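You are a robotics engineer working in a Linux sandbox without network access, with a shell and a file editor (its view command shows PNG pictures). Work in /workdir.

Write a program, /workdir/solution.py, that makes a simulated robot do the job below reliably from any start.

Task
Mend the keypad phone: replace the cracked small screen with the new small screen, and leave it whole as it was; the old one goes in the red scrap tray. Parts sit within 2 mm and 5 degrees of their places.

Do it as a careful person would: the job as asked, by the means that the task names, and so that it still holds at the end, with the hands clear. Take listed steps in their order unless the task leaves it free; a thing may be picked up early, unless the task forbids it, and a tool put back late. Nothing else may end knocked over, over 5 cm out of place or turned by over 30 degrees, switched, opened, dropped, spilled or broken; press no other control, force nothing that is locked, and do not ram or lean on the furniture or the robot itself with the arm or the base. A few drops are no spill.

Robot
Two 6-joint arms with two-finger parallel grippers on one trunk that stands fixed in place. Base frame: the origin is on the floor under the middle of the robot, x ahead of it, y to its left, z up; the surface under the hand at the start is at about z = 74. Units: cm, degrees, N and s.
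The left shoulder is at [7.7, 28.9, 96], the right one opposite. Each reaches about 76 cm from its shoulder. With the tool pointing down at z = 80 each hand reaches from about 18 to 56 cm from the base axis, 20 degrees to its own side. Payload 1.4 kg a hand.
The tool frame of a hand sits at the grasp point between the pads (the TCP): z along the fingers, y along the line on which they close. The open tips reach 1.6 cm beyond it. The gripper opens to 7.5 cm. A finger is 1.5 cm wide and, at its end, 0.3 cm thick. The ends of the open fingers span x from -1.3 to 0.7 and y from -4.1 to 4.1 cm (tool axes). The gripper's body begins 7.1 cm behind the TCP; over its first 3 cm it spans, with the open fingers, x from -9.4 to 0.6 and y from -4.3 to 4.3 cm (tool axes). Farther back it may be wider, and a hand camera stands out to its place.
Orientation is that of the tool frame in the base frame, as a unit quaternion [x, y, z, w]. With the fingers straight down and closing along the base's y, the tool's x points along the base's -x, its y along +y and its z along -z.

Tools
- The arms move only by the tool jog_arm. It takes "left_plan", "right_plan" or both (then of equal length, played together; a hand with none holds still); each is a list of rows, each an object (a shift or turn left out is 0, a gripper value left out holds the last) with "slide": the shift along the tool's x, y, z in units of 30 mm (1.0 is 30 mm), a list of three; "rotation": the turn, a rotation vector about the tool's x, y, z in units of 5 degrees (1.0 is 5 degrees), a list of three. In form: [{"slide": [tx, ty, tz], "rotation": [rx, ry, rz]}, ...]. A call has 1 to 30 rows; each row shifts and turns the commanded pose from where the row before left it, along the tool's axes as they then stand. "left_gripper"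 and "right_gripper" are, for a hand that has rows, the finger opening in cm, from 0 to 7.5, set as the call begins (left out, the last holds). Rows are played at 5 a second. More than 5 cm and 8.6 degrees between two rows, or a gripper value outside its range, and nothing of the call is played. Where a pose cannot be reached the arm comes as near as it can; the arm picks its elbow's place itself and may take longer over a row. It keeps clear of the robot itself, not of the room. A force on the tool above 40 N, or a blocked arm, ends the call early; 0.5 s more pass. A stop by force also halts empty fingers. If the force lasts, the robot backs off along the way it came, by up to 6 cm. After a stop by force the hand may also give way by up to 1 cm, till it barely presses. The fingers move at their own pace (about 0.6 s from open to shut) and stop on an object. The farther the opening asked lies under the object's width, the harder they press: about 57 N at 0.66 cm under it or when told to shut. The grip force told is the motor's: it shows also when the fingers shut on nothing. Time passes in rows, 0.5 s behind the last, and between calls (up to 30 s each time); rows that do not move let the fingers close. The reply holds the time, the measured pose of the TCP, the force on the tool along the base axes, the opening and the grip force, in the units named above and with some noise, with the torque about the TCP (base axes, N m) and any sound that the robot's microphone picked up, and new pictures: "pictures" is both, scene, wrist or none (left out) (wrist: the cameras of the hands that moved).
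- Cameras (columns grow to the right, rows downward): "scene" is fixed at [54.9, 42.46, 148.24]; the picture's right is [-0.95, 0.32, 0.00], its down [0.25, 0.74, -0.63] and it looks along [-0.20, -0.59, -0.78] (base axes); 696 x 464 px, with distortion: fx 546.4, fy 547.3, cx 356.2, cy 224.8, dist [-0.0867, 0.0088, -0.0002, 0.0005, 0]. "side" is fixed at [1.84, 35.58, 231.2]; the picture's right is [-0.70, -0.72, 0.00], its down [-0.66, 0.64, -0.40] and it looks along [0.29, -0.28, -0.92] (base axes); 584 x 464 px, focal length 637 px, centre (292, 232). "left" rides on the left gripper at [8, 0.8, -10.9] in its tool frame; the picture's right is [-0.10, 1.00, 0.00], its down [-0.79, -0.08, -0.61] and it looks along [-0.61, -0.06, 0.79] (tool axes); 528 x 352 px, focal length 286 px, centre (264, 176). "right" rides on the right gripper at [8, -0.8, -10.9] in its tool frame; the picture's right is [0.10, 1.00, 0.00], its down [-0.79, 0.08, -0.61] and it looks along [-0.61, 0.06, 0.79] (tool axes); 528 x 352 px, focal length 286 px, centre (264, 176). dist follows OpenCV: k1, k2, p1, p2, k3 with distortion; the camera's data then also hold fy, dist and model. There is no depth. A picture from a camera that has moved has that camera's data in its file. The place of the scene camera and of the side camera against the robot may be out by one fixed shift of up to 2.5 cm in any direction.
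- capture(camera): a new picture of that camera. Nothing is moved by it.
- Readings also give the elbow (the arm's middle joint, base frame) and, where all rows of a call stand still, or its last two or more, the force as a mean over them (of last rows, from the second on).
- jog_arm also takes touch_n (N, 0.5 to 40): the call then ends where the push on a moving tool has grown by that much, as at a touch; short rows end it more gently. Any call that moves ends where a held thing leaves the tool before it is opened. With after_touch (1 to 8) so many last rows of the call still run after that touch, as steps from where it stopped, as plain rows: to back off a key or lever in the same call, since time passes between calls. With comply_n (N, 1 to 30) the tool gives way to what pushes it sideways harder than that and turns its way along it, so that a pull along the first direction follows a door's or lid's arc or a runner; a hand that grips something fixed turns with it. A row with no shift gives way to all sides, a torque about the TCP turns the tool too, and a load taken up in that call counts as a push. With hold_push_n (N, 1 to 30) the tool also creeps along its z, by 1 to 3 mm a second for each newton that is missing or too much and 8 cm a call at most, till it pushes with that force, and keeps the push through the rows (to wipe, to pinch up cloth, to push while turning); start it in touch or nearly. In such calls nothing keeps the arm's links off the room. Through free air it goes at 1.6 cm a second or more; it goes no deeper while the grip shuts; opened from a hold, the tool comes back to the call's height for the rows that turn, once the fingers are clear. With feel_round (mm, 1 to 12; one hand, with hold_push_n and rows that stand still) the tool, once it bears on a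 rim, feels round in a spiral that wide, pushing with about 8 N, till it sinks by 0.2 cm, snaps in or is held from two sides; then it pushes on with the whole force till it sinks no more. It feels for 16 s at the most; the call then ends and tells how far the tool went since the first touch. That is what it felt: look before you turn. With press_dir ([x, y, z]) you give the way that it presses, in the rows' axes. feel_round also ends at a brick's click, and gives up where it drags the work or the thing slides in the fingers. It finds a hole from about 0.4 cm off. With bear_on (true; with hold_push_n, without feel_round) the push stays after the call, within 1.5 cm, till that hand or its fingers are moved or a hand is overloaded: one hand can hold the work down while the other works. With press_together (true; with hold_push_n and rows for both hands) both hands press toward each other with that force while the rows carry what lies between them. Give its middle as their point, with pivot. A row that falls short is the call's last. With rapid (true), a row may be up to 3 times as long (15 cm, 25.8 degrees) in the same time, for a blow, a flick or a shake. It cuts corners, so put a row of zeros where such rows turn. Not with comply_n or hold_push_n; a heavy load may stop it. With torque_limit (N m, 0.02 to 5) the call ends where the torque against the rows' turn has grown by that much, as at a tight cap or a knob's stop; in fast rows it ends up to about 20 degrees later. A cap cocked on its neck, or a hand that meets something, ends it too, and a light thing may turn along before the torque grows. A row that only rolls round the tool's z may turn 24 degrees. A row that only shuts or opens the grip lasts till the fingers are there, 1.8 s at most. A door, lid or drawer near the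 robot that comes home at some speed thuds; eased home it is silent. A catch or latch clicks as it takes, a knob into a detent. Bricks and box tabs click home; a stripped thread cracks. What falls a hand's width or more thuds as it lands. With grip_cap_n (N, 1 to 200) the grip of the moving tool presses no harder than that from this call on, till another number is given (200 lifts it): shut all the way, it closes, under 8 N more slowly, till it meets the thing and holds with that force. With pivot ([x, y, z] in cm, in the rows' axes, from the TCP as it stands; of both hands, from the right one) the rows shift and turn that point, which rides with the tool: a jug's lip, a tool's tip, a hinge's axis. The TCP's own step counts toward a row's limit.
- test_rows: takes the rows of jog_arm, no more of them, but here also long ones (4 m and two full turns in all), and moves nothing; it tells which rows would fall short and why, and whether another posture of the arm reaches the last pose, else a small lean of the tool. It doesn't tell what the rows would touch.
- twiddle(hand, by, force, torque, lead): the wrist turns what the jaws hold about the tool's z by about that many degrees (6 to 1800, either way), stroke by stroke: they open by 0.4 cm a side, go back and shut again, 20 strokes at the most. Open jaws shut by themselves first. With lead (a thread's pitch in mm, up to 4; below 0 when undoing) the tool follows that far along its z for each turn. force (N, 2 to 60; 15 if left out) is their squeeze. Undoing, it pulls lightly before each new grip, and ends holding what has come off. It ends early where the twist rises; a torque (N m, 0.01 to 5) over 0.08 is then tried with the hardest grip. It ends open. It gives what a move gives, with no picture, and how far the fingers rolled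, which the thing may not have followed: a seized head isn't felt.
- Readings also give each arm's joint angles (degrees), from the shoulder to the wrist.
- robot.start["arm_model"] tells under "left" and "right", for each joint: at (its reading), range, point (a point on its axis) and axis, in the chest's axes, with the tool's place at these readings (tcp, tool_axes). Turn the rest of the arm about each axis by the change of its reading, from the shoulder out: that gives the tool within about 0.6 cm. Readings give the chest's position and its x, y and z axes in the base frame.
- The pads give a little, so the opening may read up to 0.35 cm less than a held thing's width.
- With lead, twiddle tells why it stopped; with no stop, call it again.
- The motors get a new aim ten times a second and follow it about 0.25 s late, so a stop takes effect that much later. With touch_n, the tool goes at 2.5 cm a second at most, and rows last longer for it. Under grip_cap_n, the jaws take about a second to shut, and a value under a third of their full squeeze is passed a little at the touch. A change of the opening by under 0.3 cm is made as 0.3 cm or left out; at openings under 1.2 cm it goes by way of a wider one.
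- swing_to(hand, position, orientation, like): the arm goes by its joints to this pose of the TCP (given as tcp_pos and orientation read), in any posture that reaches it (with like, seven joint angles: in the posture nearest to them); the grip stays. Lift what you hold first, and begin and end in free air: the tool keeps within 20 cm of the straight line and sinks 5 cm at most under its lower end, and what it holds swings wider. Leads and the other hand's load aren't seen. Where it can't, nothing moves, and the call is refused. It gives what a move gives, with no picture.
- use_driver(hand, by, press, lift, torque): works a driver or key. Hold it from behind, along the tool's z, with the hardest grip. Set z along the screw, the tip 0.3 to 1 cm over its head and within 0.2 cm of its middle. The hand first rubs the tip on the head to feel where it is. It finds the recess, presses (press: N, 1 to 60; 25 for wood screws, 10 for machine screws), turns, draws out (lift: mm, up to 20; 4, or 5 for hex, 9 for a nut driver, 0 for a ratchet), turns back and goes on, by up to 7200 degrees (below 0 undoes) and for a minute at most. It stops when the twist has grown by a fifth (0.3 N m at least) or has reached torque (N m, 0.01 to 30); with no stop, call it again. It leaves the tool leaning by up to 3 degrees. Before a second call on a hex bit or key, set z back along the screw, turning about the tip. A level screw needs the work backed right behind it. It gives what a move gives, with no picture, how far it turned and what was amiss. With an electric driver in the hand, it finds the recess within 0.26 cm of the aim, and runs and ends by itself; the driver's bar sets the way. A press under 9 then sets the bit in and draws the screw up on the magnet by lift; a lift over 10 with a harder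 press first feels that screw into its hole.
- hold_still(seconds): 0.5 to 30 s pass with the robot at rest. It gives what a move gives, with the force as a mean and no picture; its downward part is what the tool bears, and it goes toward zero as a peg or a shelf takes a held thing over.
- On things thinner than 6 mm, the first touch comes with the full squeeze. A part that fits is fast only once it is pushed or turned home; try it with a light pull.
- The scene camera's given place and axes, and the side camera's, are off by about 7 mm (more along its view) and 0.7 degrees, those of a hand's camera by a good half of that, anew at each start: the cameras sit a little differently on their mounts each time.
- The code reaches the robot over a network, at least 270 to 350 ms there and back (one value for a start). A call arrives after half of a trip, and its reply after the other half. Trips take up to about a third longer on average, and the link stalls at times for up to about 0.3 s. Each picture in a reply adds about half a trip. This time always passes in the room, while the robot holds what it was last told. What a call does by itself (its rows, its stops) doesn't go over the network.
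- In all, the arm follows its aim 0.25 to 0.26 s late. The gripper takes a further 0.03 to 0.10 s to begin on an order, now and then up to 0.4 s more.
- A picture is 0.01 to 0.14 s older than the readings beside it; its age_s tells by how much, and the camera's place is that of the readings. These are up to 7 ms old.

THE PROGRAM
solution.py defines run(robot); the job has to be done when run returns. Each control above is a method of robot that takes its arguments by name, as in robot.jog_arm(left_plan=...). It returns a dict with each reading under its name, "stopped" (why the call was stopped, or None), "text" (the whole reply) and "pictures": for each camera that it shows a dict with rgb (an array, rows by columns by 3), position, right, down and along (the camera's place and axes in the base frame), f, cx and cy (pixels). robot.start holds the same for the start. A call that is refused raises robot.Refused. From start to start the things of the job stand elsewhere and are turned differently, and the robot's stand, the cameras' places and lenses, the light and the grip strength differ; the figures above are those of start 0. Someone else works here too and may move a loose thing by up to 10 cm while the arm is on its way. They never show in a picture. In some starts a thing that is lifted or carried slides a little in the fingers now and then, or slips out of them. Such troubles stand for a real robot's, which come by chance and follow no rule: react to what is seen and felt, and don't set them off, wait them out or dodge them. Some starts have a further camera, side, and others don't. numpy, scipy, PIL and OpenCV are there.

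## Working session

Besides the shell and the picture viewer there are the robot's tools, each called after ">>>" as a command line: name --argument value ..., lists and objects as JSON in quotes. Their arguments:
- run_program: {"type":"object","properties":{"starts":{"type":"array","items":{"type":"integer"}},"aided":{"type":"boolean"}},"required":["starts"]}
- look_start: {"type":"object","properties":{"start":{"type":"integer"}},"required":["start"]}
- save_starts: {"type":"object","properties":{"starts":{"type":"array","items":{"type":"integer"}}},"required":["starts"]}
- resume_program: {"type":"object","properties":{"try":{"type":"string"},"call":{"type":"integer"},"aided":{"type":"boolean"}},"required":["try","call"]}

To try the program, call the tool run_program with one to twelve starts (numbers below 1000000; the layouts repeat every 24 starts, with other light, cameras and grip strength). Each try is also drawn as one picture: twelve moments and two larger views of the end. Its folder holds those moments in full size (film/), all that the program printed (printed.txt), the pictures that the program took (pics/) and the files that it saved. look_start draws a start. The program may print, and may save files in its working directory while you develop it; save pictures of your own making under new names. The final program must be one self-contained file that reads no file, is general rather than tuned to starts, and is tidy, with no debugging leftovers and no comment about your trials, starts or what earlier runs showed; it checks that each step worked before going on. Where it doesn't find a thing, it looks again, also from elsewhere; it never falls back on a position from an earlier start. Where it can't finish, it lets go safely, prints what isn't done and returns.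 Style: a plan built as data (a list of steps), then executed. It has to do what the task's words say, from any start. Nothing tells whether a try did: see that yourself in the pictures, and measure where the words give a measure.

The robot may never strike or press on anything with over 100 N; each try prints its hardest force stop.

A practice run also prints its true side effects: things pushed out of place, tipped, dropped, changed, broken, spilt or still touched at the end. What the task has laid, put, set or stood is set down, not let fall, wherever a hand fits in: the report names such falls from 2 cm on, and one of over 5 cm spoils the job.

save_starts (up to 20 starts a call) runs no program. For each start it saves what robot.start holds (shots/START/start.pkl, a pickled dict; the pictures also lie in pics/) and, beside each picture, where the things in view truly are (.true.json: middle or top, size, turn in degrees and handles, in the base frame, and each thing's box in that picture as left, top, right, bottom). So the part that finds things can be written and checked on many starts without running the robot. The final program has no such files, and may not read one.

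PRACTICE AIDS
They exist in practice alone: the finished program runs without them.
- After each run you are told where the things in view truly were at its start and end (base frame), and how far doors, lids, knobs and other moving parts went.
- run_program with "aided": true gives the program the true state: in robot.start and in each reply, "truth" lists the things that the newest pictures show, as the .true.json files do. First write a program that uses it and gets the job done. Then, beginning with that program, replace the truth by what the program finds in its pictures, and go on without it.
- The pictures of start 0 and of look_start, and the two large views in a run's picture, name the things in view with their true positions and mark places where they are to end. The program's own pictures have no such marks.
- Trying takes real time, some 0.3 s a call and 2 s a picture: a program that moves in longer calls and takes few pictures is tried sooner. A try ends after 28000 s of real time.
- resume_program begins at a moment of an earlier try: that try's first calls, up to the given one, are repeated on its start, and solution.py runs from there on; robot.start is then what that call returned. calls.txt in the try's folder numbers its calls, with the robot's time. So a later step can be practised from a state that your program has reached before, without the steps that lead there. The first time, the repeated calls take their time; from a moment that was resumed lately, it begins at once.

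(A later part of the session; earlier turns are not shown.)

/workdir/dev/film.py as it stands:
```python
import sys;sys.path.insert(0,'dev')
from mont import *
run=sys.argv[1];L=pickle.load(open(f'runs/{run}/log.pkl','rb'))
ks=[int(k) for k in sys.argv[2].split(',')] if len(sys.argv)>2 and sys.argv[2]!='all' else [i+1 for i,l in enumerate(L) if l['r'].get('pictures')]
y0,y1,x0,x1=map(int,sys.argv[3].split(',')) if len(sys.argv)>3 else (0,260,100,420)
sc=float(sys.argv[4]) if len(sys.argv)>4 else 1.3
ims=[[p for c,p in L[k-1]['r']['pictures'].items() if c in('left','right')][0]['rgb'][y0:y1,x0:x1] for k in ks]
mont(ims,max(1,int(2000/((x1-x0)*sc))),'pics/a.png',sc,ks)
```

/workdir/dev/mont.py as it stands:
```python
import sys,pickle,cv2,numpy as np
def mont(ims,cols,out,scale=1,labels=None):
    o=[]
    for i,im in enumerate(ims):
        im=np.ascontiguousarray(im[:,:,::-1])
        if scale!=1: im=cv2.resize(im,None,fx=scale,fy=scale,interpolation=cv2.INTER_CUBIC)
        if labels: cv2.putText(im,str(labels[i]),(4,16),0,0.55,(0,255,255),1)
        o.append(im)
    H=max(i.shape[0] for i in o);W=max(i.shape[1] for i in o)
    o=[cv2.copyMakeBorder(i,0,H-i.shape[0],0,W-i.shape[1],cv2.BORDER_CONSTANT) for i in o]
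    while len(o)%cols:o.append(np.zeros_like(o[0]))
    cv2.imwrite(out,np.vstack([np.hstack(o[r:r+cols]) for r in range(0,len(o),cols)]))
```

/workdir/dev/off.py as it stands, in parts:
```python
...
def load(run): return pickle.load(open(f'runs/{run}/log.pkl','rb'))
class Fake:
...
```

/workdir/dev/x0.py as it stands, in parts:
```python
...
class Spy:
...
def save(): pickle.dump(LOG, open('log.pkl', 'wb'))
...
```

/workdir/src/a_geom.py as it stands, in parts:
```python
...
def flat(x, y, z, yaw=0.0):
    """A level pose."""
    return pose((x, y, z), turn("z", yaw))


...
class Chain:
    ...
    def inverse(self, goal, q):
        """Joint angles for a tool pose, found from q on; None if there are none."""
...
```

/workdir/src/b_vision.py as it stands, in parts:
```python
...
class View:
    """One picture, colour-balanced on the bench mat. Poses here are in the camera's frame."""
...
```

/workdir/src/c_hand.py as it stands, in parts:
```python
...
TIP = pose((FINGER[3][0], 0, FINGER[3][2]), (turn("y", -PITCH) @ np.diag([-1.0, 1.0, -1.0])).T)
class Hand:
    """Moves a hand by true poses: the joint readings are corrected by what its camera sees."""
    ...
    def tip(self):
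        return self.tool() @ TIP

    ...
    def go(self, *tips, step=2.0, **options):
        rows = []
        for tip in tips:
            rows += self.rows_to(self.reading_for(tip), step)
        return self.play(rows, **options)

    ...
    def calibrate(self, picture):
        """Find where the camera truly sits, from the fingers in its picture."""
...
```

```bash
cd /workdir && python dev/film.py 008_start0 31,33,34,35,41,44,47,64,67,88,91,5 20,230,170,370 2.45; cat > dev/t9.py <<'EOF'
exec(open('dev/off.py').read())
import json,glob
def things(n):
    o={}
    for f in glob.glob(f'shots/{n}/pics/*.true.json'):
        d=json.load(open(f))
        for t in (d if isinstance(d,list) else d['things']):
            if 'centre' in t:o[t['name']]=t
    return o
if __name__=='__main__':
  for n in range(24):
    s=pickle.load(open(f'shots/{n}/start.pkl','rb'));t=things(n);H={k:Hand(Fake(s),k) for k in('left','right')}
    def el(k,tip):
        q=H[k].chain.inverse(tip@inv(TIP),H[k].chain.home);return -1 if q is None else int(q[2])
    c=t['phone clamp']['centre'];ns=t['new small screen'];r=t['red scrap tray'];W=flat(c[0],c[1],74)
    N=flat(*ns['centre'][:2],75.3,ns['yaw']+90)
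    def scrap(k):
        sh=np.array([7.7,28.9 if k=='left' else -28.9]);d=np.array(r['centre'][:2])-sh;u=d/norm(d);p=np.array(r['centre'][:2])-1.5*u
        return el(k,flat(*p,74.6,np.degrees(np.arctan2(u[1],u[0]))))
    print(n,'ph',c[:2],[el(k,W@flat(2.2,0,2.7)) for k in H],'new',ns['centre'][:2],ns['yaw']+90,[el(k,N) for k in H],'red',r['centre'][:2],r['yaw']+90,[scrap(k) for k in H], s['left_tcp_pos'],s['right_tcp_pos'])
EOF
python dev/t9.py
```

```text
0 ph [51.0, -6.0] [-1, 58] new [45.9, 14.4] -29.0 [101, -1] red [51.7, -27.1] -24.0 [-1, 97] [31.4, 11.59, 99.23] [32.58, -22.35, 98.74]
1 ph [51.0, 4.0] [52, -1] new [45.0, 26.5] 35.0 [110, -1] red [49.3, -20.8] 11.0 [-1, 102] [28.42, 17.5, 101.41] [26.43, -6.98, 101.78]
2 ph [51.0, -6.0] [-1, 58] new [48.9, 16.2] -4.0 [94, -1] red [50.2, -19.7] 12.0 [-1, 99] [25.95, 8.79, 101.46] [29.05, -16.49, 102.48]
3 ph [51.0, -6.0] [-1, 58] new [50.0, 12.0] -10.0 [85, -1] red [55.5, -26.9] -1.0 [-1, 84] [25.99, 8.67, 101.57] [35.18, -24.37, 96.05]
4 ph [51.0, 9.0] [66, -1] new [46.1, 28.3] -15.0 [109, -1] red [52.9, -7.7] -4.0 [-1, 74] [33.4, 21.22, 98.83] [26.8, -5.46, 98.26]
5 ph [51.0, 4.0] [52, -1] new [48.8, 18.1] 5.0 [96, -1] red [53.1, -16.7] 10.0 [-1, 86] [30.69, 13.11, 98.54] [25.96, -8.39, 101.64]
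6 ph [51.0, 14.0] [75, -1] new [49.3, 38.7] -13.0 [96, -1] red [52.6, -9.0] -24.0 [-1, 78] [37.2, 25.48, 96.05] [27.13, -3.09, 98.64]
7 ph [51.0, 4.0] [52, -1] new [55.1, 19.1] -13.0 [74, -1] red [50.2, -18.0] 28.0 [-1, 97] [34.38, 19.09, 96.06] [30.97, -12.49, 96.09]
8 ph [51.0, -6.0] [-1, 58] new [49.8, 17.9] 21.0 [90, -1] red [52.2, -25.2] -29.0 [-1, 95] [31.46, 11.19, 96.06] [36.63, -24.66, 96.06]
9 ph [51.0, 4.0] [52, -1] new [49.4, 22.6] 21.0 [96, -1] red [44.8, -17.0] 33.0 [-1, 112] [30.53, 13.5, 100.23] [26.18, -7.7, 100.49]
10 ph [51.0, 9.0] [66, -1] new [53.6, 24.8] -20.0 [84, -1] red [52.7, -14.4] 29.0 [-1, 85] [31.68, 23.69, 98.68] [32.18, -8.94, 96.04]
11 ph [51.0, -6.0] [-1, 58] new [56.6, 14.2] -16.0 [61, -1] red [45.7, -20.4] 7.0 [-1, 112] [30.96, 12.68, 95.84] [34.85, -18.65, 96.02]
12 ph [51.0, 14.0] [75, -1] new [50.0, 27.4] -4.0 [98, -1] red [45.8, -1.9] -30.0 [78, 87] [29.84, 25.85, 98.63] [26.57, -6.24, 98.26]
13 ph [51.0, -6.0] [-1, 58] new [51.3, 19.2] 25.0 [86, -1] red [49.8, -26.9] -19.0 [-1, 103] [25.33, 10.12, 101.28] [30.47, -13.63, 98.46]
14 ph [51.0, 4.0] [52, -1] new [47.6, 28.7] 11.0 [105, -1] red [52.4, -13.2] 8.0 [-1, 85] [30.16, 14.11, 96.04] [26.64, -5.87, 96.04]
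15 ph [56.0, 14.0] [49, -1] new [50.4, 33.0] -4.0 [96, -1] red [51.2, -8.2] 17.0 [-1, 81] [32.25, 22.99, 96.03] [27.3, -2.37, 98.37]
16 ph [51.0, 4.0] [52, -1] new [56.2, 22.8] 14.0 [71, -1] red [48.7, -14.0] 11.0 [-1, 98] [29.86, 14.92, 102.51] [31.16, -12.12, 96.06]
17 ph [51.0, 9.0] [66, -1] new [46.9, 26.3] -34.0 [105, -1] red [46.9, -6.9] 23.0 [58, 93] [33.84, 20.37, 96.02] [27.12, -3.15, 96.06]
18 ph [51.0, -6.0] [-1, 58] new [47.8, 19.2] -1.0 [100, -1] red [46.3, -24.1] -2.0 [-1, 113] [31.51, 11.26, 96.04] [30.09, -14.43, 100.33]
19 ph [51.0, 14.0] [75, -1] new [44.9, 39.1] -28.0 [107, -1] red [54.5, -3.9] 8.0 [-1, 59] [35.16, 27.17, 96.02] [27.21, -2.51, 96.06]
20 ph [51.0, -6.0] [-1, 58] new [43.9, 15.8] 17.0 [106, -1] red [48.6, -31.1] 28.0 [-1, 107] [25.54, 9.77, 100.46] [35.88, -22.0, 96.06]
21 ph [51.0, 4.0] [52, -1] new [47.5, 23.8] 18.0 [103, -1] red [51.9, -21.3] 14.0 [-1, 94] [30.19, 14.24, 99.16] [31.41, -11.08, 96.09]
22 ph [51.0, -6.0] [-1, 58] new [50.6, 20.0] -33.0 [91, -1] red [52.0, -25.3] -1.0 [-1, 96] [31.02, 12.28, 96.04] [35.03, -18.16, 96.02]
23 ph [51.0, 4.0] [52, -1] new [48.8, 19.7] 26.0 [94, -1] red [48.9, -16.8] -28.0 [-1, 100] [28.74, 16.95, 98.43] [30.71, -13.1, 98.68]
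```

View /workdir/pics/a.png

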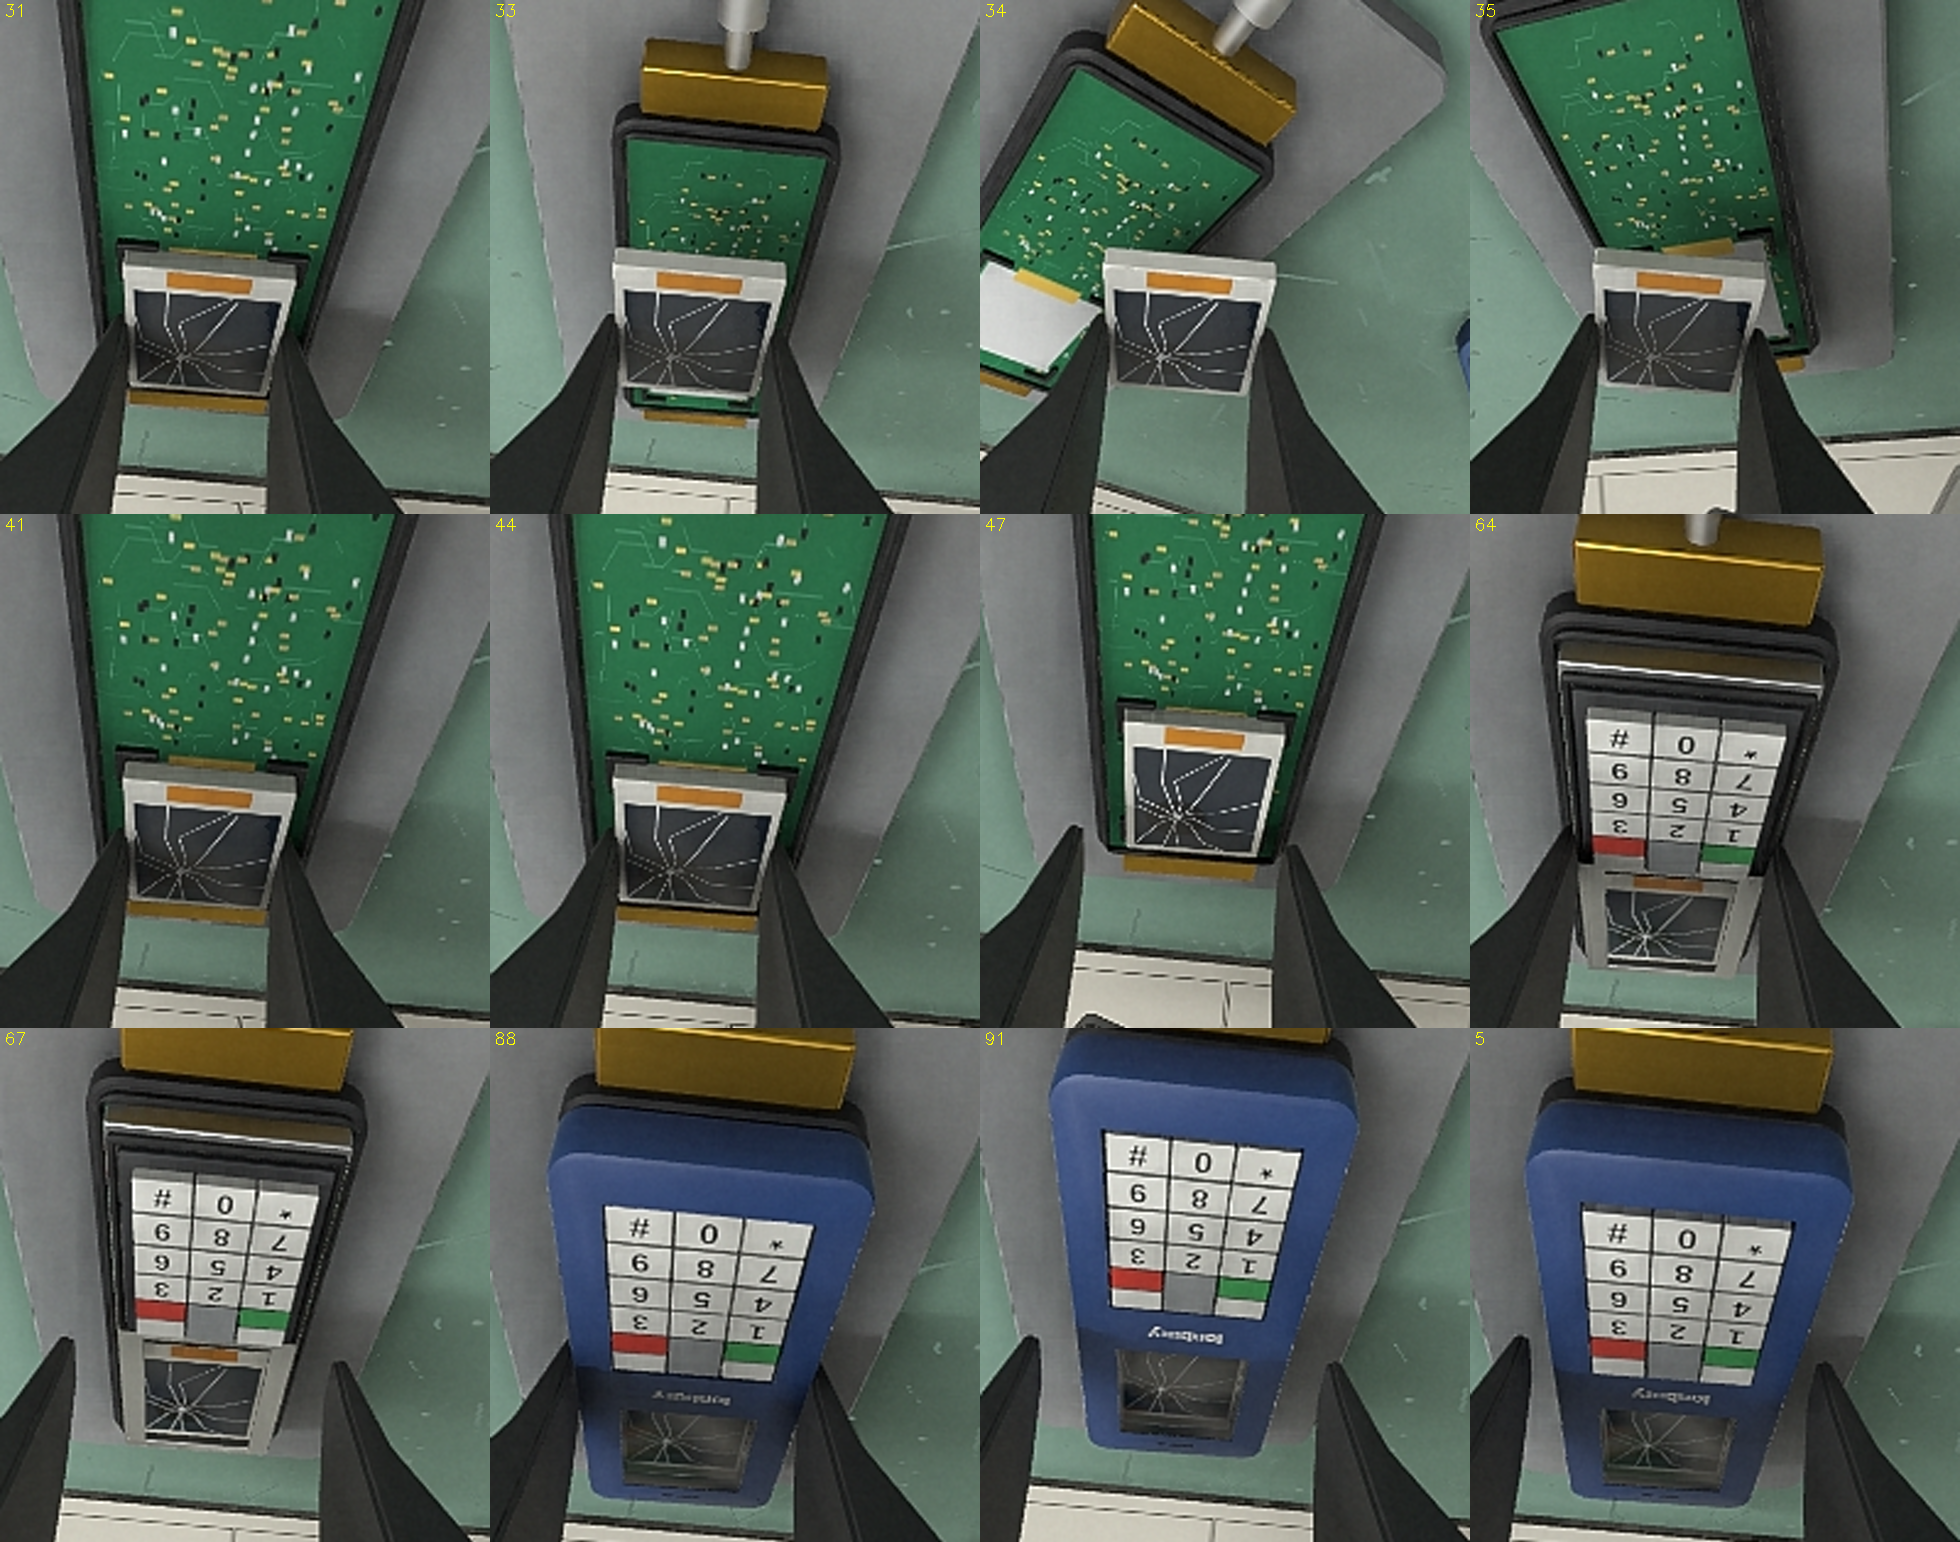

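```bash
cd /workdir && cat > dev/t10.py <<'EOF'
exec(open('dev/t9.py').read().split("if __name__")[0])
ims=[];lab=[]
for name,side,r in (('new small screen','left',26),('red scrap tray','right',60)):
  for n in range(24):
    s=pickle.load(open(f'shots/{n}/start.pkl','rb'));d=json.load(open(f'shots/{n}/pics/000_{side}.true.json'))
    d=d if isinstance(d,list) else d['things']
    t=[t for t in d if t['name']==name and 'centre' in t]
    if not t: continue
    b=[v for k,v in t[0].items() if 'box' in k][0];v=View(s['pictures'][side]);x,y=(b[0]+b[2])/2,(b[1]+b[3])/2
    ims.append(cv2.resize(cv2.getRectSubPix(np.clip(v.rgb,0,255).astype(np.uint8),(2*r,2*r),(x,y)),(240,240),interpolation=cv2.INTER_CUBIC));lab.append(n)
print(t)
mont(ims,8,'pics/a.png',1,lab)
EOF
python dev/t10.py
```

```text
Traceback (most recent call last):
  File "/workdir/dev/t10.py", line 9, in <module>
    b=[v for k,v in t[0].items() if 'box' in k][0];v=View(s['pictures'][side]);x,y=(b[0]+b[2])/2,(b[1]+b[3])/2
      ~~~~~~~~~~~~~~~~~~~~~~~~~~~~~~~~~~~~~~~~~^^^
IndexError: list index out of range
```

View /workdir/pics/a.png

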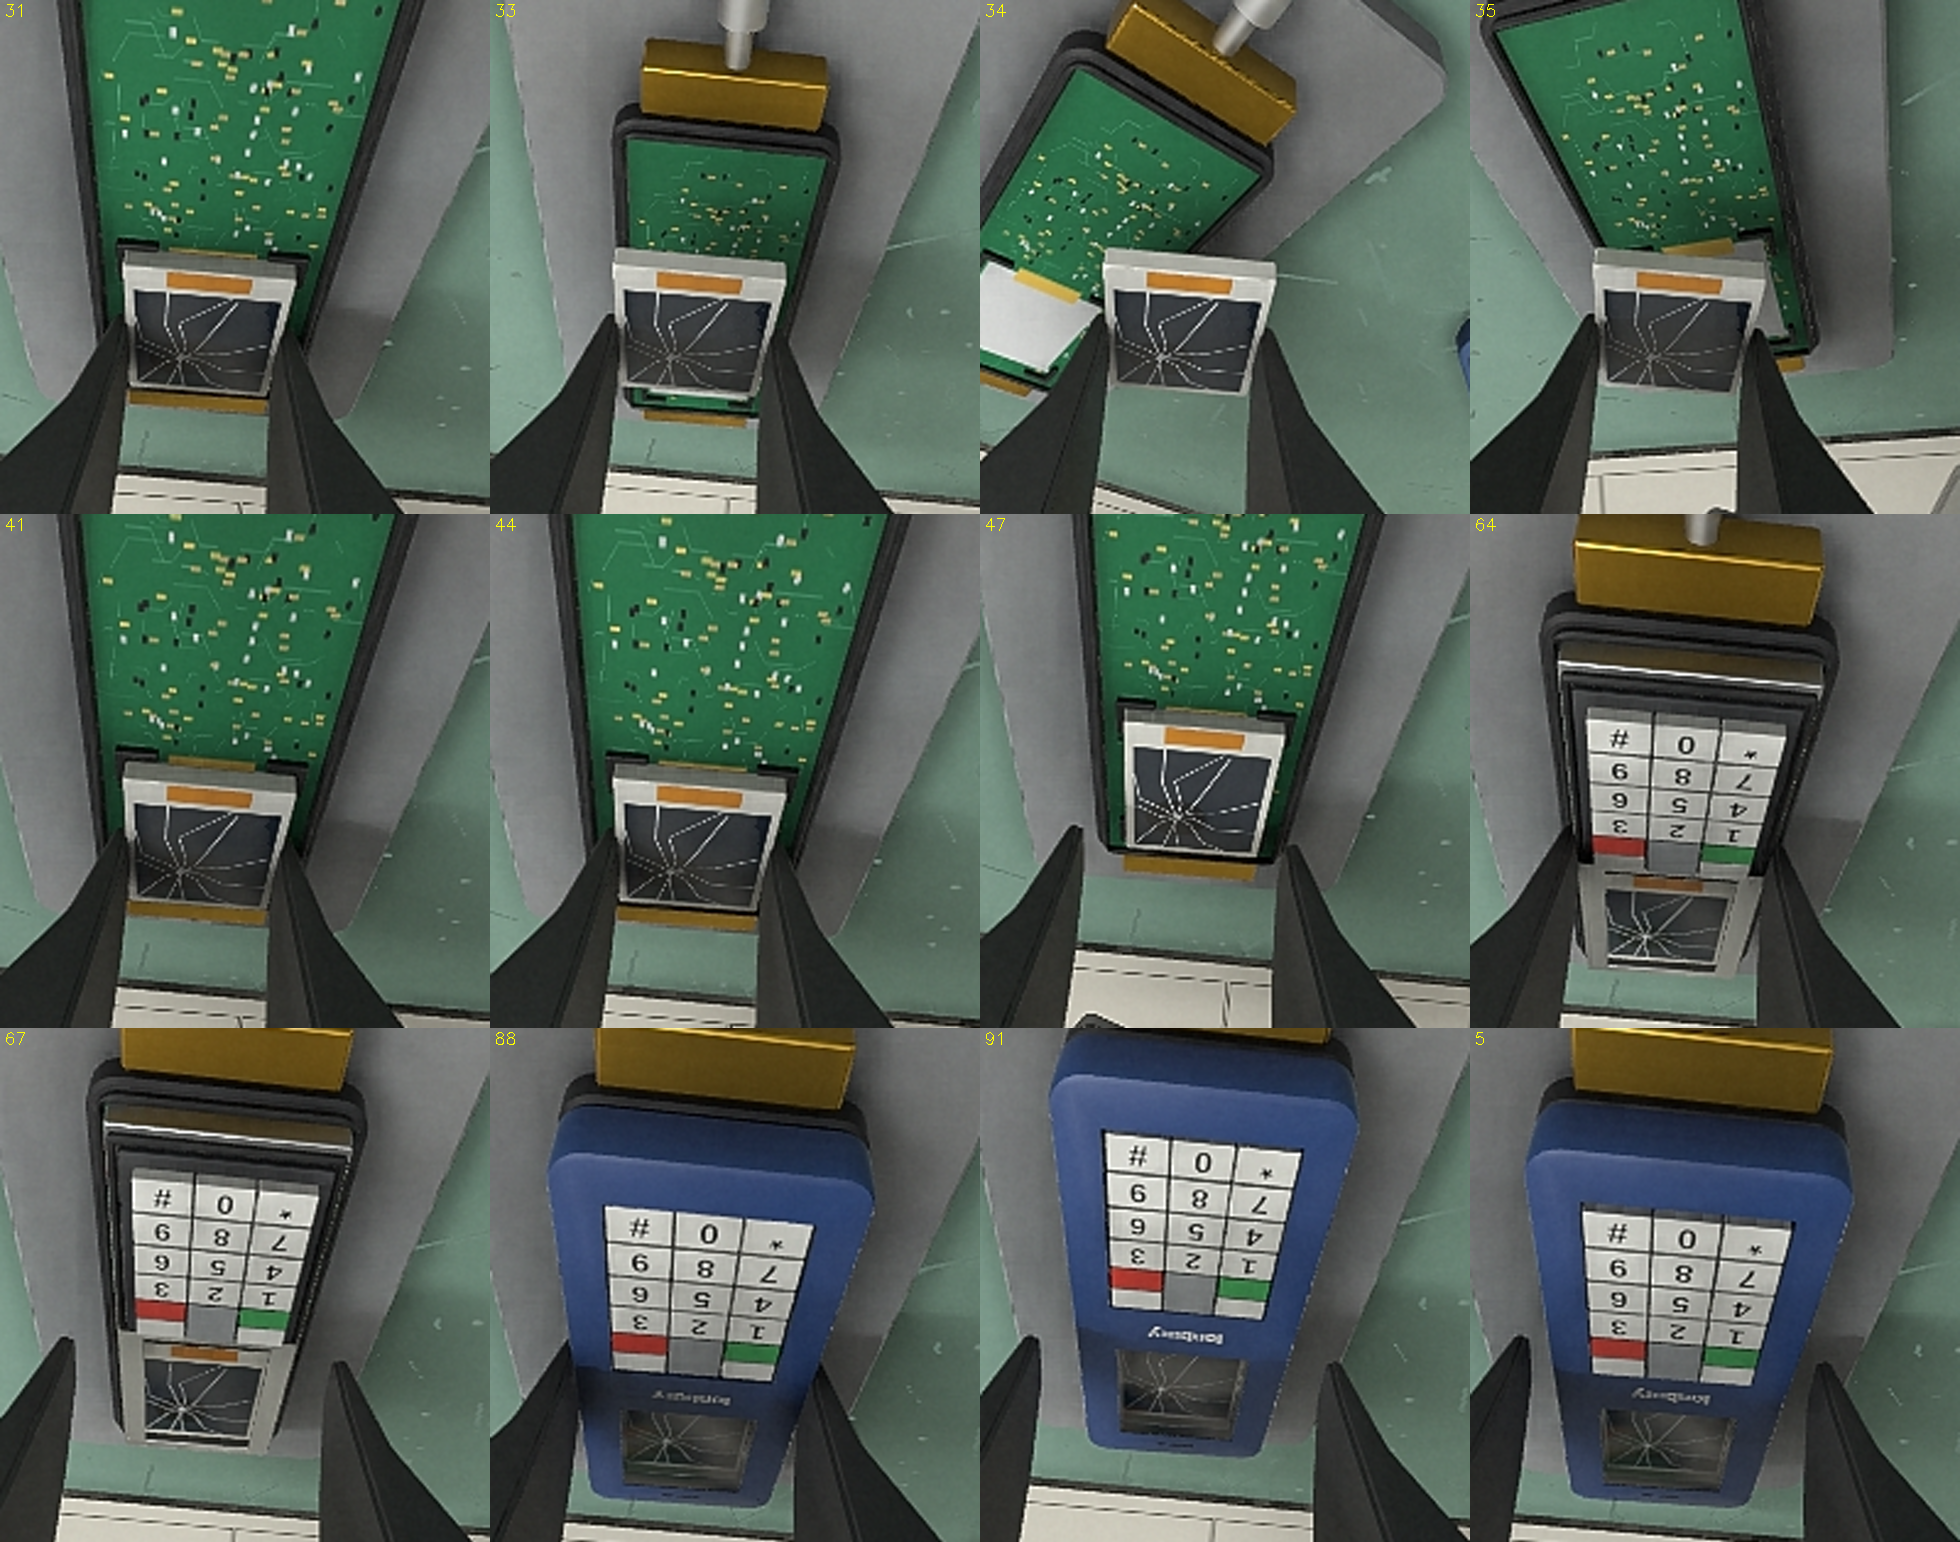

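```bash
cd /workdir && cat > dev/x4.py <<'EOF'
def look_pose(p, h, yaw=0):
    return flat(p[0], p[1], 74 + h, yaw) @ flat(11.3 - (h + 9.1) * .81, 0, 0)
def run(robot):
    robot = Spy(robot)
    H = robot.hands = {s: Hand(robot, s) for s in ('left', 'right')}
    try:
        for s, h in H.items(): print(s, h.calibrate(robot.start['pictures'][s]))
        T = {t['name']: t for t in robot.start['truth'] if 'centre' in t}
        H['right'].go(flat(28, -28, 94))
        for s, sg, name in (('left', 1, 'new small screen'), ('right', -1, 'red scrap tray')):
            h = H[s]
            robot.tag = 'survey'; h.go(flat(38, sg * 10, 95), look=True, step=3)
            t = T[name]; yaw = t['yaw'] + 90 if s == 'left' else 15
            robot.tag = name
            h.go(look_pose(t['centre'], 10, yaw), look=True)
            h.go(look_pose(t['centre'], 4.5, yaw), look=True)
            if s == 'left':
                h.go(look_pose(t['centre'], 5, yaw - 40) @ flat(1, 0, 0), look=True)
            h.go(look_pose(t['centre'], 10, yaw))
            c = T['phone clamp']['centre']
            if (c[1] > 0) == (s == 'left'):
                robot.tag = 'phone'; h.go(look_pose(c, 9), look=True)
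            robot.tag = 'near'; h.go(flat(28, sg * 10, 88), look=True)
            robot.tag = ''; h.go(flat(28, sg * 28, 94), step=3)
    finally:
        save()
EOF
cat src/a_geom.py src/b_vision.py src/c_hand.py src/d_models.py dev/x0.py dev/x4.py > solution.py
```

```text
(no output)
```

>>> run_program --starts '[1,3,6,9,11,12,15,17,19,20,22,23]' --aided true

```text
start 1: the program ran to its end; ended at 38 s after 15 calls; force stops 0; side effects: none; picture: runs/009_start1/film.png
truly, at the start (base frame, cm): new small screen middle [45.0, 26.5, 75.3], turned -55.0 degrees; steel carrier middle [51.0, 4.0, 76.9], turned -90.0 degrees; keypad middle [48.4, 4.0, 77.4], turned -90.0 degrees; keypad phone body middle [51.0, 4.0, 76.3], turned -90.0 degrees; blue phone cover middle [51.0, 4.0, 77.0], turned -90.0 degrees; cracked small screen middle [53.6, 4.0, 76.8], turned -90.0 degrees; red scrap tray top [49.3, -20.8, 74.4], turned -79.0 degrees; blue parts tray middle [45.0, 26.5, 74.5], turned -55.0 degrees; phone clamp middle [51.0, 4.0, 75.2], turned -90.0 degrees; red scrap tray middle [49.3, -20.8, 74.5], turned -79.0 degrees
truly, at the end (base frame, cm): new small screen middle [45.0, 26.5, 75.3], turned -55.0 degrees; steel carrier middle [51.0, 4.0, 76.9], turned -90.0 degrees; keypad middle [48.4, 4.0, 77.4], turned -90.0 degrees; keypad phone body middle [51.0, 4.0, 76.3], turned -90.0 degrees; blue phone cover middle [51.0, 4.0, 77.0], turned -90.0 degrees; cracked small screen middle [53.6, 4.0, 76.8], turned -90.0 degrees; red scrap tray top [49.3, -20.8, 74.4], turned -79.0 degrees; blue parts tray middle [45.0, 26.5, 74.5], turned -55.0 degrees; red scrap tray middle [49.3, -20.8, 74.5], turned -79.0 degrees; phone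 clamp middle [51.0, 4.0, 75.2], turned -90.0 degrees
left 0.9310344827586207
right 0.9655172413793104

start 3: the program ran to its end; ended at 37 s after 15 calls; force stops 0; side effects: none; picture: runs/009_start3/film.png
truly, at the start (base frame, cm): new small screen middle [50.0, 12.0, 75.3], turned -100.0 degrees; steel carrier middle [51.0, -6.0, 76.9], turned -90.0 degrees; keypad middle [48.4, -6.0, 77.4], turned -90.0 degrees; keypad phone body middle [51.0, -6.0, 76.3], turned -90.0 degrees; blue phone cover middle [51.0, -6.0, 77.0], turned -90.0 degrees; cracked small screen middle [53.6, -6.0, 76.8], turned -90.0 degrees; red scrap tray top [55.5, -26.9, 74.4], turned -91.0 degrees; red scrap tray middle [55.5, -26.9, 74.5], turned -91.0 degrees; phone clamp middle [51.0, -6.0, 75.2], turned -90.0 degrees; blue parts tray middle [50.0, 12.0, 74.5], turned -100.0 degrees
truly, at the end (base frame, cm): new small screen middle [50.0, 12.0, 75.3], turned -100.0 degrees; steel carrier middle [51.0, -6.0, 76.9], turned -90.0 degrees; keypad middle [48.4, -6.0, 77.4], turned -90.0 degrees; keypad phone body middle [51.0, -6.0, 76.3], turned -90.0 degrees; blue phone cover middle [51.0, -6.0, 77.0], turned -90.0 degrees; cracked small screen middle [53.6, -6.0, 76.8], turned -90.0 degrees; red scrap tray top [55.5, -26.9, 74.4], turned -91.0 degrees; blue parts tray middle [50.0, 12.0, 74.5], turned -100.0 degrees; red scrap tray middle [55.5, -26.9, 74.5], turned -91.0 degrees; phone clamp middle [51.0, -6.0, 75.2], turned -90.0 degrees
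left 0.9885057471264368
right 0.9942528735632183

start 6: the program ran to its end; ended at 41 s after 15 calls; force stops 0; side effects: none; picture: runs/009_start6/film.png
truly, at the start (base frame, cm): new small screen middle [49.3, 38.7, 75.3], turned -103.0 degrees; steel carrier middle [51.0, 14.0, 76.9], turned -90.0 degrees; keypad middle [48.4, 14.0, 77.4], turned -90.0 degrees; keypad phone body middle [51.0, 14.0, 76.3], turned -90.0 degrees; blue phone cover middle [51.0, 14.0, 77.0], turned -90.0 degrees; cracked small screen middle [53.6, 14.0, 76.8], turned -90.0 degrees; red scrap tray top [52.6, -9.0, 74.4], turned -114.0 degrees; phone clamp middle [51.0, 14.0, 75.2], turned -90.0 degrees; blue parts tray middle [49.3, 38.7, 74.5], turned -103.0 degrees; red scrap tray middle [52.6, -9.0, 74.5], turned -114.0 degrees; keypad phone leaflet middle [77.2, 18.4, 87.3], turned -83.0 degrees
truly, at the end (base frame, cm): new small screen middle [49.3, 38.7, 75.3], turned -103.0 degrees; steel carrier middle [51.0, 14.0, 76.9], turned -90.0 degrees; keypad middle [48.4, 14.0, 77.4], turned -90.0 degrees; keypad phone body middle [51.0, 14.0, 76.3], turned -90.0 degrees; blue phone cover middle [51.0, 14.0, 77.0], turned -90.0 degrees; cracked small screen middle [53.6, 14.0, 76.8], turned -90.0 degrees; red scrap tray top [52.6, -9.0, 74.4], turned -114.0 degrees; blue parts tray middle [49.3, 38.7, 74.5], turned -103.0 degrees; phone clamp middle [51.0, 14.0, 75.2], turned -90.0 degrees; red scrap tray middle [52.6, -9.0, 74.5], turned -114.0 degrees
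left 0.9597701149425287
right 0.9712643678160919

start 9: the program ran to its end; ended at 35 s after 15 calls; force stops 0; side effects: none; picture: runs/009_start9/film.png
truly, at the start (base frame, cm): new small screen middle [49.4, 22.6, 75.3], turned -69.0 degrees; steel carrier middle [51.0, 4.0, 76.9], turned -90.0 degrees; keypad middle [48.4, 4.0, 77.4], turned -90.0 degrees; keypad phone body middle [51.0, 4.0, 76.3], turned -90.0 degrees; blue phone cover middle [51.0, 4.0, 77.0], turned -90.0 degrees; cracked small screen middle [53.6, 4.0, 76.8], turned -90.0 degrees; red scrap tray top [44.8, -17.0, 74.4], turned -57.0 degrees; blue parts tray middle [49.4, 22.6, 74.5], turned -69.0 degrees; red scrap tray middle [44.8, -17.0, 74.5], turned -57.0 degrees; phone clamp middle [51.0, 4.0, 75.2], turned -90.0 degrees
truly, at the end (base frame, cm): new small screen middle [49.4, 22.6, 75.3], turned -69.0 degrees; steel carrier middle [51.0, 4.0, 76.9], turned -90.0 degrees; keypad middle [48.4, 4.0, 77.4], turned -90.0 degrees; keypad phone body middle [51.0, 4.0, 76.3], turned -90.0 degrees; blue phone cover middle [51.0, 4.0, 77.0], turned -90.0 degrees; cracked small screen middle [53.6, 4.0, 76.8], turned -90.0 degrees; red scrap tray top [44.8, -17.0, 74.4], turned -57.0 degrees; red scrap tray middle [44.8, -17.0, 74.5], turned -57.0 degrees; blue parts tray middle [49.4, 22.6, 74.5], turned -69.0 degrees; phone clamp middle [51.0, 4.0, 75.2], turned -90.0 degrees
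left 0.9942528735632183
right 0.9770114942528736

start 11: the program ran to its end; ended at 37 s after 15 calls; force stops 0; side effects: none; picture: runs/009_start11/film.png
truly, at the start (base frame, cm): new small screen middle [56.6, 14.2, 75.3], turned -106.0 degrees; keypad middle [48.4, -6.0, 77.4], turned -90.0 degrees; keypad phone body middle [51.0, -6.0, 76.3], turned -90.0 degrees; blue phone cover middle [51.0, -6.0, 77.0], turned -90.0 degrees; cracked small screen middle [53.6, -6.0, 76.8], turned -90.0 degrees; red scrap tray top [45.7, -20.4, 74.4], turned -83.0 degrees; red scrap tray middle [45.7, -20.4, 74.5], turned -83.0 degrees; phone clamp middle [51.0, -6.0, 75.2], turned -90.0 degrees; blue parts tray middle [56.6, 14.2, 74.5], turned -106.0 degrees
truly, at the end (base frame, cm): new small screen middle [56.6, 14.2, 75.3], turned -106.0 degrees; steel carrier middle [51.0, -6.0, 76.9], turned -90.0 degrees; keypad middle [48.4, -6.0, 77.4], turned -90.0 degrees; keypad phone body middle [51.0, -6.0, 76.3], turned -90.0 degrees; blue phone cover middle [51.0, -6.0, 77.0], turned -90.0 degrees; cracked small screen middle [53.6, -6.0, 76.8], turned -90.0 degrees; red scrap tray top [45.7, -20.4, 74.4], turned -83.0 degrees; red scrap tray middle [45.7, -20.4, 74.5], turned -83.0 degrees; phone clamp middle [51.0, -6.0, 75.2], turned -90.0 degrees; blue parts tray middle [56.6, 14.2, 74.5], turned -106.0 degrees
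left 0.9770114942528736
right 0.9367816091954023

start 12: the program ran to its end; ended at 37 s after 15 calls; force stops 0; side effects: none; picture: runs/009_start12/film.png
truly, at the start (base frame, cm): new small screen middle [50.0, 27.4, 75.3], turned -94.0 degrees; steel carrier middle [51.0, 14.0, 76.9], turned -90.0 degrees; keypad middle [48.4, 14.0, 77.4], turned -90.0 degrees; keypad phone body middle [51.0, 14.0, 76.3], turned -90.0 degrees; blue phone cover middle [51.0, 14.0, 77.0], turned -90.0 degrees; cracked small screen middle [53.6, 14.0, 76.8], turned -90.0 degrees; red scrap tray top [45.8, -1.9, 74.4], turned -120.0 degrees; red scrap tray middle [45.8, -1.9, 74.5], turned -120.0 degrees; blue parts tray middle [50.0, 27.4, 74.5], turned -94.0 degrees; phone clamp middle [51.0, 14.0, 75.2], turned -90.0 degrees
truly, at the end (base frame, cm): new small screen middle [50.0, 27.4, 75.3], turned -94.0 degrees; steel carrier middle [51.0, 14.0, 76.9], turned -90.0 degrees; keypad middle [48.4, 14.0, 77.4], turned -90.0 degrees; keypad phone body middle [51.0, 14.0, 76.3], turned -90.0 degrees; blue phone cover middle [51.0, 14.0, 77.0], turned -90.0 degrees; cracked small screen middle [53.6, 14.0, 76.8], turned -90.0 degrees; red scrap tray top [45.8, -1.9, 74.4], turned -120.0 degrees; blue parts tray middle [50.0, 27.4, 74.5], turned -94.0 degrees; phone clamp middle [51.0, 14.0, 75.2], turned -90.0 degrees; red scrap tray middle [45.8, -1.9, 74.5], turned -120.0 degrees
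left 0.9827586206896551
right 0.9770114942528736

start 15: the program ran to its end; ended at 38 s after 15 calls; force stops 0; side effects: none; picture: runs/009_start15/film.png
truly, at the start (base frame, cm): new small screen middle [50.4, 33.0, 75.3], turned -94.0 degrees; steel carrier middle [56.0, 14.0, 76.9], turned -90.0 degrees; keypad middle [53.4, 14.0, 77.4], turned -90.0 degrees; keypad phone body middle [56.0, 14.0, 76.3], turned -90.0 degrees; blue phone cover middle [56.0, 14.0, 77.0], turned -90.0 degrees; cracked small screen middle [58.6, 14.0, 76.8], turned -90.0 degrees; red scrap tray top [51.2, -8.2, 74.4], turned -73.0 degrees; blue parts tray middle [50.4, 33.0, 74.5], turned -94.0 degrees; phone clamp middle [56.0, 14.0, 75.2], turned -90.0 degrees; red scrap tray middle [51.2, -8.2, 74.5], turned -73.0 degrees
truly, at the end (base frame, cm): new small screen middle [50.4, 33.0, 75.3], turned -94.0 degrees; steel carrier middle [56.0, 14.0, 76.9], turned -90.0 degrees; keypad middle [53.4, 14.0, 77.4], turned -90.0 degrees; keypad phone body middle [56.0, 14.0, 76.3], turned -90.0 degrees; blue phone cover middle [56.0, 14.0, 77.0], turned -90.0 degrees; cracked small screen middle [58.6, 14.0, 76.8], turned -90.0 degrees; red scrap tray top [51.2, -8.2, 74.4], turned -73.0 degrees; blue parts tray middle [50.4, 33.0, 74.5], turned -94.0 degrees; phone clamp middle [56.0, 14.0, 75.2], turned -90.0 degrees; red scrap tray middle [51.2, -8.2, 74.5], turned -73.0 degrees
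left 0.9712643678160919
right 0.9597701149425287

start 17: the program ran to its end; ended at 38 s after 15 calls; force stops 0; side effects: none; picture: runs/009_start17/film.png
truly, at the start (base frame, cm): new small screen middle [46.9, 26.3, 75.3], turned -124.0 degrees; steel carrier middle [51.0, 9.0, 76.9], turned -90.0 degrees; keypad middle [48.4, 9.0, 77.4], turned -90.0 degrees; keypad phone body middle [51.0, 9.0, 76.3], turned -90.0 degrees; blue phone cover middle [51.0, 9.0, 77.0], turned -90.0 degrees; cracked small screen middle [53.6, 9.0, 76.8], turned -90.0 degrees; red scrap tray top [46.9, -6.9, 74.4], turned -67.0 degrees; blue parts tray middle [46.9, 26.3, 74.5], turned -124.0 degrees; red scrap tray middle [46.9, -6.9, 74.5], turned -67.0 degrees; phone clamp middle [51.0, 9.0, 75.2], turned -90.0 degrees
truly, at the end (base frame, cm): new small screen middle [46.9, 26.3, 75.3], turned -124.0 degrees; steel carrier middle [51.0, 9.0, 76.9], turned -90.0 degrees; keypad middle [48.4, 9.0, 77.4], turned -90.0 degrees; keypad phone body middle [51.0, 9.0, 76.3], turned -90.0 degrees; blue phone cover middle [51.0, 9.0, 77.0], turned -90.0 degrees; cracked small screen middle [53.6, 9.0, 76.8], turned -90.0 degrees; red scrap tray top [46.9, -6.9, 74.4], turned -67.0 degrees; blue parts tray middle [46.9, 26.3, 74.5], turned -124.0 degrees; red scrap tray middle [46.9, -6.9, 74.5], turned -67.0 degrees; phone clamp middle [51.0, 9.0, 75.2], turned -90.0 degrees
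left 0.9540229885057471
right 0.9942528735632183

start 19: the program ran to its end; ended at 40 s after 15 calls; force stops 0; side effects: none; picture: runs/009_start19/film.png
truly, at the start (base frame, cm): new small screen middle [44.9, 39.1, 75.3], turned -118.0 degrees; steel carrier middle [51.0, 14.0, 76.9], turned -90.0 degrees; keypad middle [48.4, 14.0, 77.4], turned -90.0 degrees; keypad phone body middle [51.0, 14.0, 76.3], turned -90.0 degrees; blue phone cover middle [51.0, 14.0, 77.0], turned -90.0 degrees; cracked small screen middle [53.6, 14.0, 76.8], turned -90.0 degrees; red scrap tray top [54.5, -3.9, 74.4], turned -82.0 degrees; blue parts tray middle [44.9, 39.1, 74.5], turned -118.0 degrees; phone clamp middle [51.0, 14.0, 75.2], turned -90.0 degrees; red scrap tray middle [54.5, -3.9, 74.5], turned -82.0 degrees; keypad phone leaflet middle [78.1, 21.2, 87.3], turned -88.0 degrees
truly, at the end (base frame, cm): new small screen middle [44.9, 39.1, 75.3], turned -118.0 degrees; steel carrier middle [51.0, 14.0, 76.9], turned -90.0 degrees; keypad middle [48.4, 14.0, 77.4], turned -90.0 degrees; keypad phone body middle [51.0, 14.0, 76.3], turned -90.0 degrees; blue phone cover middle [51.0, 14.0, 77.0], turned -90.0 degrees; cracked small screen middle [53.6, 14.0, 76.8], turned -90.0 degrees; red scrap tray top [54.5, -3.9, 74.4], turned -82.0 degrees; blue parts tray middle [44.9, 39.1, 74.5], turned -118.0 degrees; phone clamp middle [51.0, 14.0, 75.2], turned -90.0 degrees; red scrap tray middle [54.5, -3.9, 74.5], turned -82.0 degrees
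left 0.9367816091954023
right 0.9770114942528736

start 20: the program ran to its end; ended at 37 s after 15 calls; force stops 0; side effects: none; picture: runs/009_start20/film.png
truly, at the start (base frame, cm): new small screen middle [43.9, 15.8, 75.3], turned -73.0 degrees; steel carrier middle [51.0, -6.0, 76.9], turned -90.0 degrees; keypad middle [48.4, -6.0, 77.4], turned -90.0 degrees; keypad phone body middle [51.0, -6.0, 76.3], turned -90.0 degrees; blue phone cover middle [51.0, -6.0, 77.0], turned -90.0 degrees; cracked small screen middle [53.6, -6.0, 76.8], turned -90.0 degrees; red scrap tray top [48.6, -31.1, 74.4], turned -62.0 degrees; red scrap tray middle [48.6, -31.1, 74.5], turned -62.0 degrees; phone clamp middle [51.0, -6.0, 75.2], turned -90.0 degrees; blue parts tray middle [43.9, 15.8, 74.5], turned -73.0 degrees
truly, at the end (base frame, cm): new small screen middle [43.9, 15.8, 75.3], turned -73.0 degrees; steel carrier middle [51.0, -6.0, 76.9], turned -90.0 degrees; keypad middle [48.4, -6.0, 77.4], turned -90.0 degrees; keypad phone body middle [51.0, -6.0, 76.3], turned -90.0 degrees; blue phone cover middle [51.0, -6.0, 77.0], turned -90.0 degrees; cracked small screen middle [53.6, -6.0, 76.8], turned -90.0 degrees; red scrap tray top [48.6, -31.1, 74.4], turned -62.0 degrees; blue parts tray middle [43.9, 15.8, 74.5], turned -73.0 degrees; red scrap tray middle [48.6, -31.1, 74.5], turned -62.0 degrees; phone clamp middle [51.0, -6.0, 75.2], turned -90.0 degrees
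left 0.9655172413793104
right 0.9540229885057471

start 22: the program ran to its end; ended at 38 s after 15 calls; force stops 0; side effects: none; picture: runs/009_start22/film.png
truly, at the start (base frame, cm): new small screen middle [50.6, 20.0, 75.3], turned -123.0 degrees; steel carrier middle [51.0, -6.0, 76.9], turned -90.0 degrees; keypad middle [48.4, -6.0, 77.4], turned -90.0 degrees; keypad phone body middle [51.0, -6.0, 76.3], turned -90.0 degrees; blue phone cover middle [51.0, -6.0, 77.0], turned -90.0 degrees; cracked small screen middle [53.6, -6.0, 76.8], turned -90.0 degrees; red scrap tray top [52.0, -25.3, 74.4], turned -91.0 degrees; red scrap tray middle [52.0, -25.3, 74.5], turned -91.0 degrees; phone clamp middle [51.0, -6.0, 75.2], turned -90.0 degrees; blue parts tray middle [50.6, 20.0, 74.5], turned -123.0 degrees
truly, at the end (base frame, cm): new small screen middle [50.6, 20.0, 75.3], turned -123.0 degrees; steel carrier middle [51.0, -6.0, 76.9], turned -90.0 degrees; keypad middle [48.4, -6.0, 77.4], turned -90.0 degrees; keypad phone body middle [51.0, -6.0, 76.3], turned -90.0 degrees; blue phone cover middle [51.0, -6.0, 77.0], turned -90.0 degrees; cracked small screen middle [53.6, -6.0, 76.8], turned -90.0 degrees; red scrap tray top [52.0, -25.3, 74.4], turned -91.0 degrees; blue parts tray middle [50.6, 20.0, 74.5], turned -123.0 degrees; red scrap tray middle [52.0, -25.3, 74.5], turned -91.0 degrees; phone clamp middle [51.0, -6.0, 75.2], turned -90.0 degrees
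left 0.9310344827586207
right 0.9827586206896551

start 23: the program ran to its end; ended at 35 s after 15 calls; force stops 0; side effects: none; picture: runs/009_start23/film.png
truly, at the start (base frame, cm): new small screen middle [48.8, 19.7, 75.3], turned -64.0 degrees; steel carrier middle [51.0, 4.0, 76.9], turned -90.0 degrees; keypad middle [48.4, 4.0, 77.4], turned -90.0 degrees; keypad phone body middle [51.0, 4.0, 76.3], turned -90.0 degrees; blue phone cover middle [51.0, 4.0, 77.0], turned -90.0 degrees; cracked small screen middle [53.6, 4.0, 76.8], turned -90.0 degrees; red scrap tray top [48.9, -16.8, 74.4], turned -118.0 degrees; red scrap tray middle [48.9, -16.8, 74.5], turned -118.0 degrees; blue parts tray middle [48.8, 19.7, 74.5], turned -64.0 degrees; phone clamp middle [51.0, 4.0, 75.2], turned -90.0 degrees
truly, at the end (base frame, cm): new small screen middle [48.8, 19.7, 75.3], turned -64.0 degrees; steel carrier middle [51.0, 4.0, 76.9], turned -90.0 degrees; keypad middle [48.4, 4.0, 77.4], turned -90.0 degrees; keypad phone body middle [51.0, 4.0, 76.3], turned -90.0 degrees; blue phone cover middle [51.0, 4.0, 77.0], turned -90.0 degrees; cracked small screen middle [53.6, 4.0, 76.8], turned -90.0 degrees; red scrap tray top [48.9, -16.8, 74.4], turned -118.0 degrees; blue parts tray middle [48.8, 19.7, 74.5], turned -64.0 degrees; red scrap tray middle [48.9, -16.8, 74.5], turned -118.0 degrees; phone clamp middle [51.0, 4.0, 75.2], turned -90.0 degrees
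left 0.9080459770114943
right 0.9597701149425287
```

```bash
cd /workdir && cat > dev/t10.py <<'EOF'
exec(open('dev/off.py').read())
def u8(v): return np.clip(v.rgb,0,255).astype(np.uint8)
A=[];B=[];la=[]
for n in [1,3,6,9,11,12,15,17,19,20,22,23]:
    L=load(f'009_start{n}');P=lambda tag:[View(list(l['r']['pictures'].values())[0]) for l in L if l['tag']==tag and l['r']['pictures']]
    A+=[u8(P('new small screen')[1])[20:170,180:345],u8(P('phone')[0])[20:170,180:345]];la+=[n,n]
    if n in(3,9,12,15): B+=[u8(v)[:300] for v in P('survey')+P('red scrap tray')[:1]+P('near')[:1]]
mont(A,8,'pics/a.png',1.5,la);mont(B,4,'pics/b.png',.9)
EOF
python dev/t10.py
```

```text
(no output)
```

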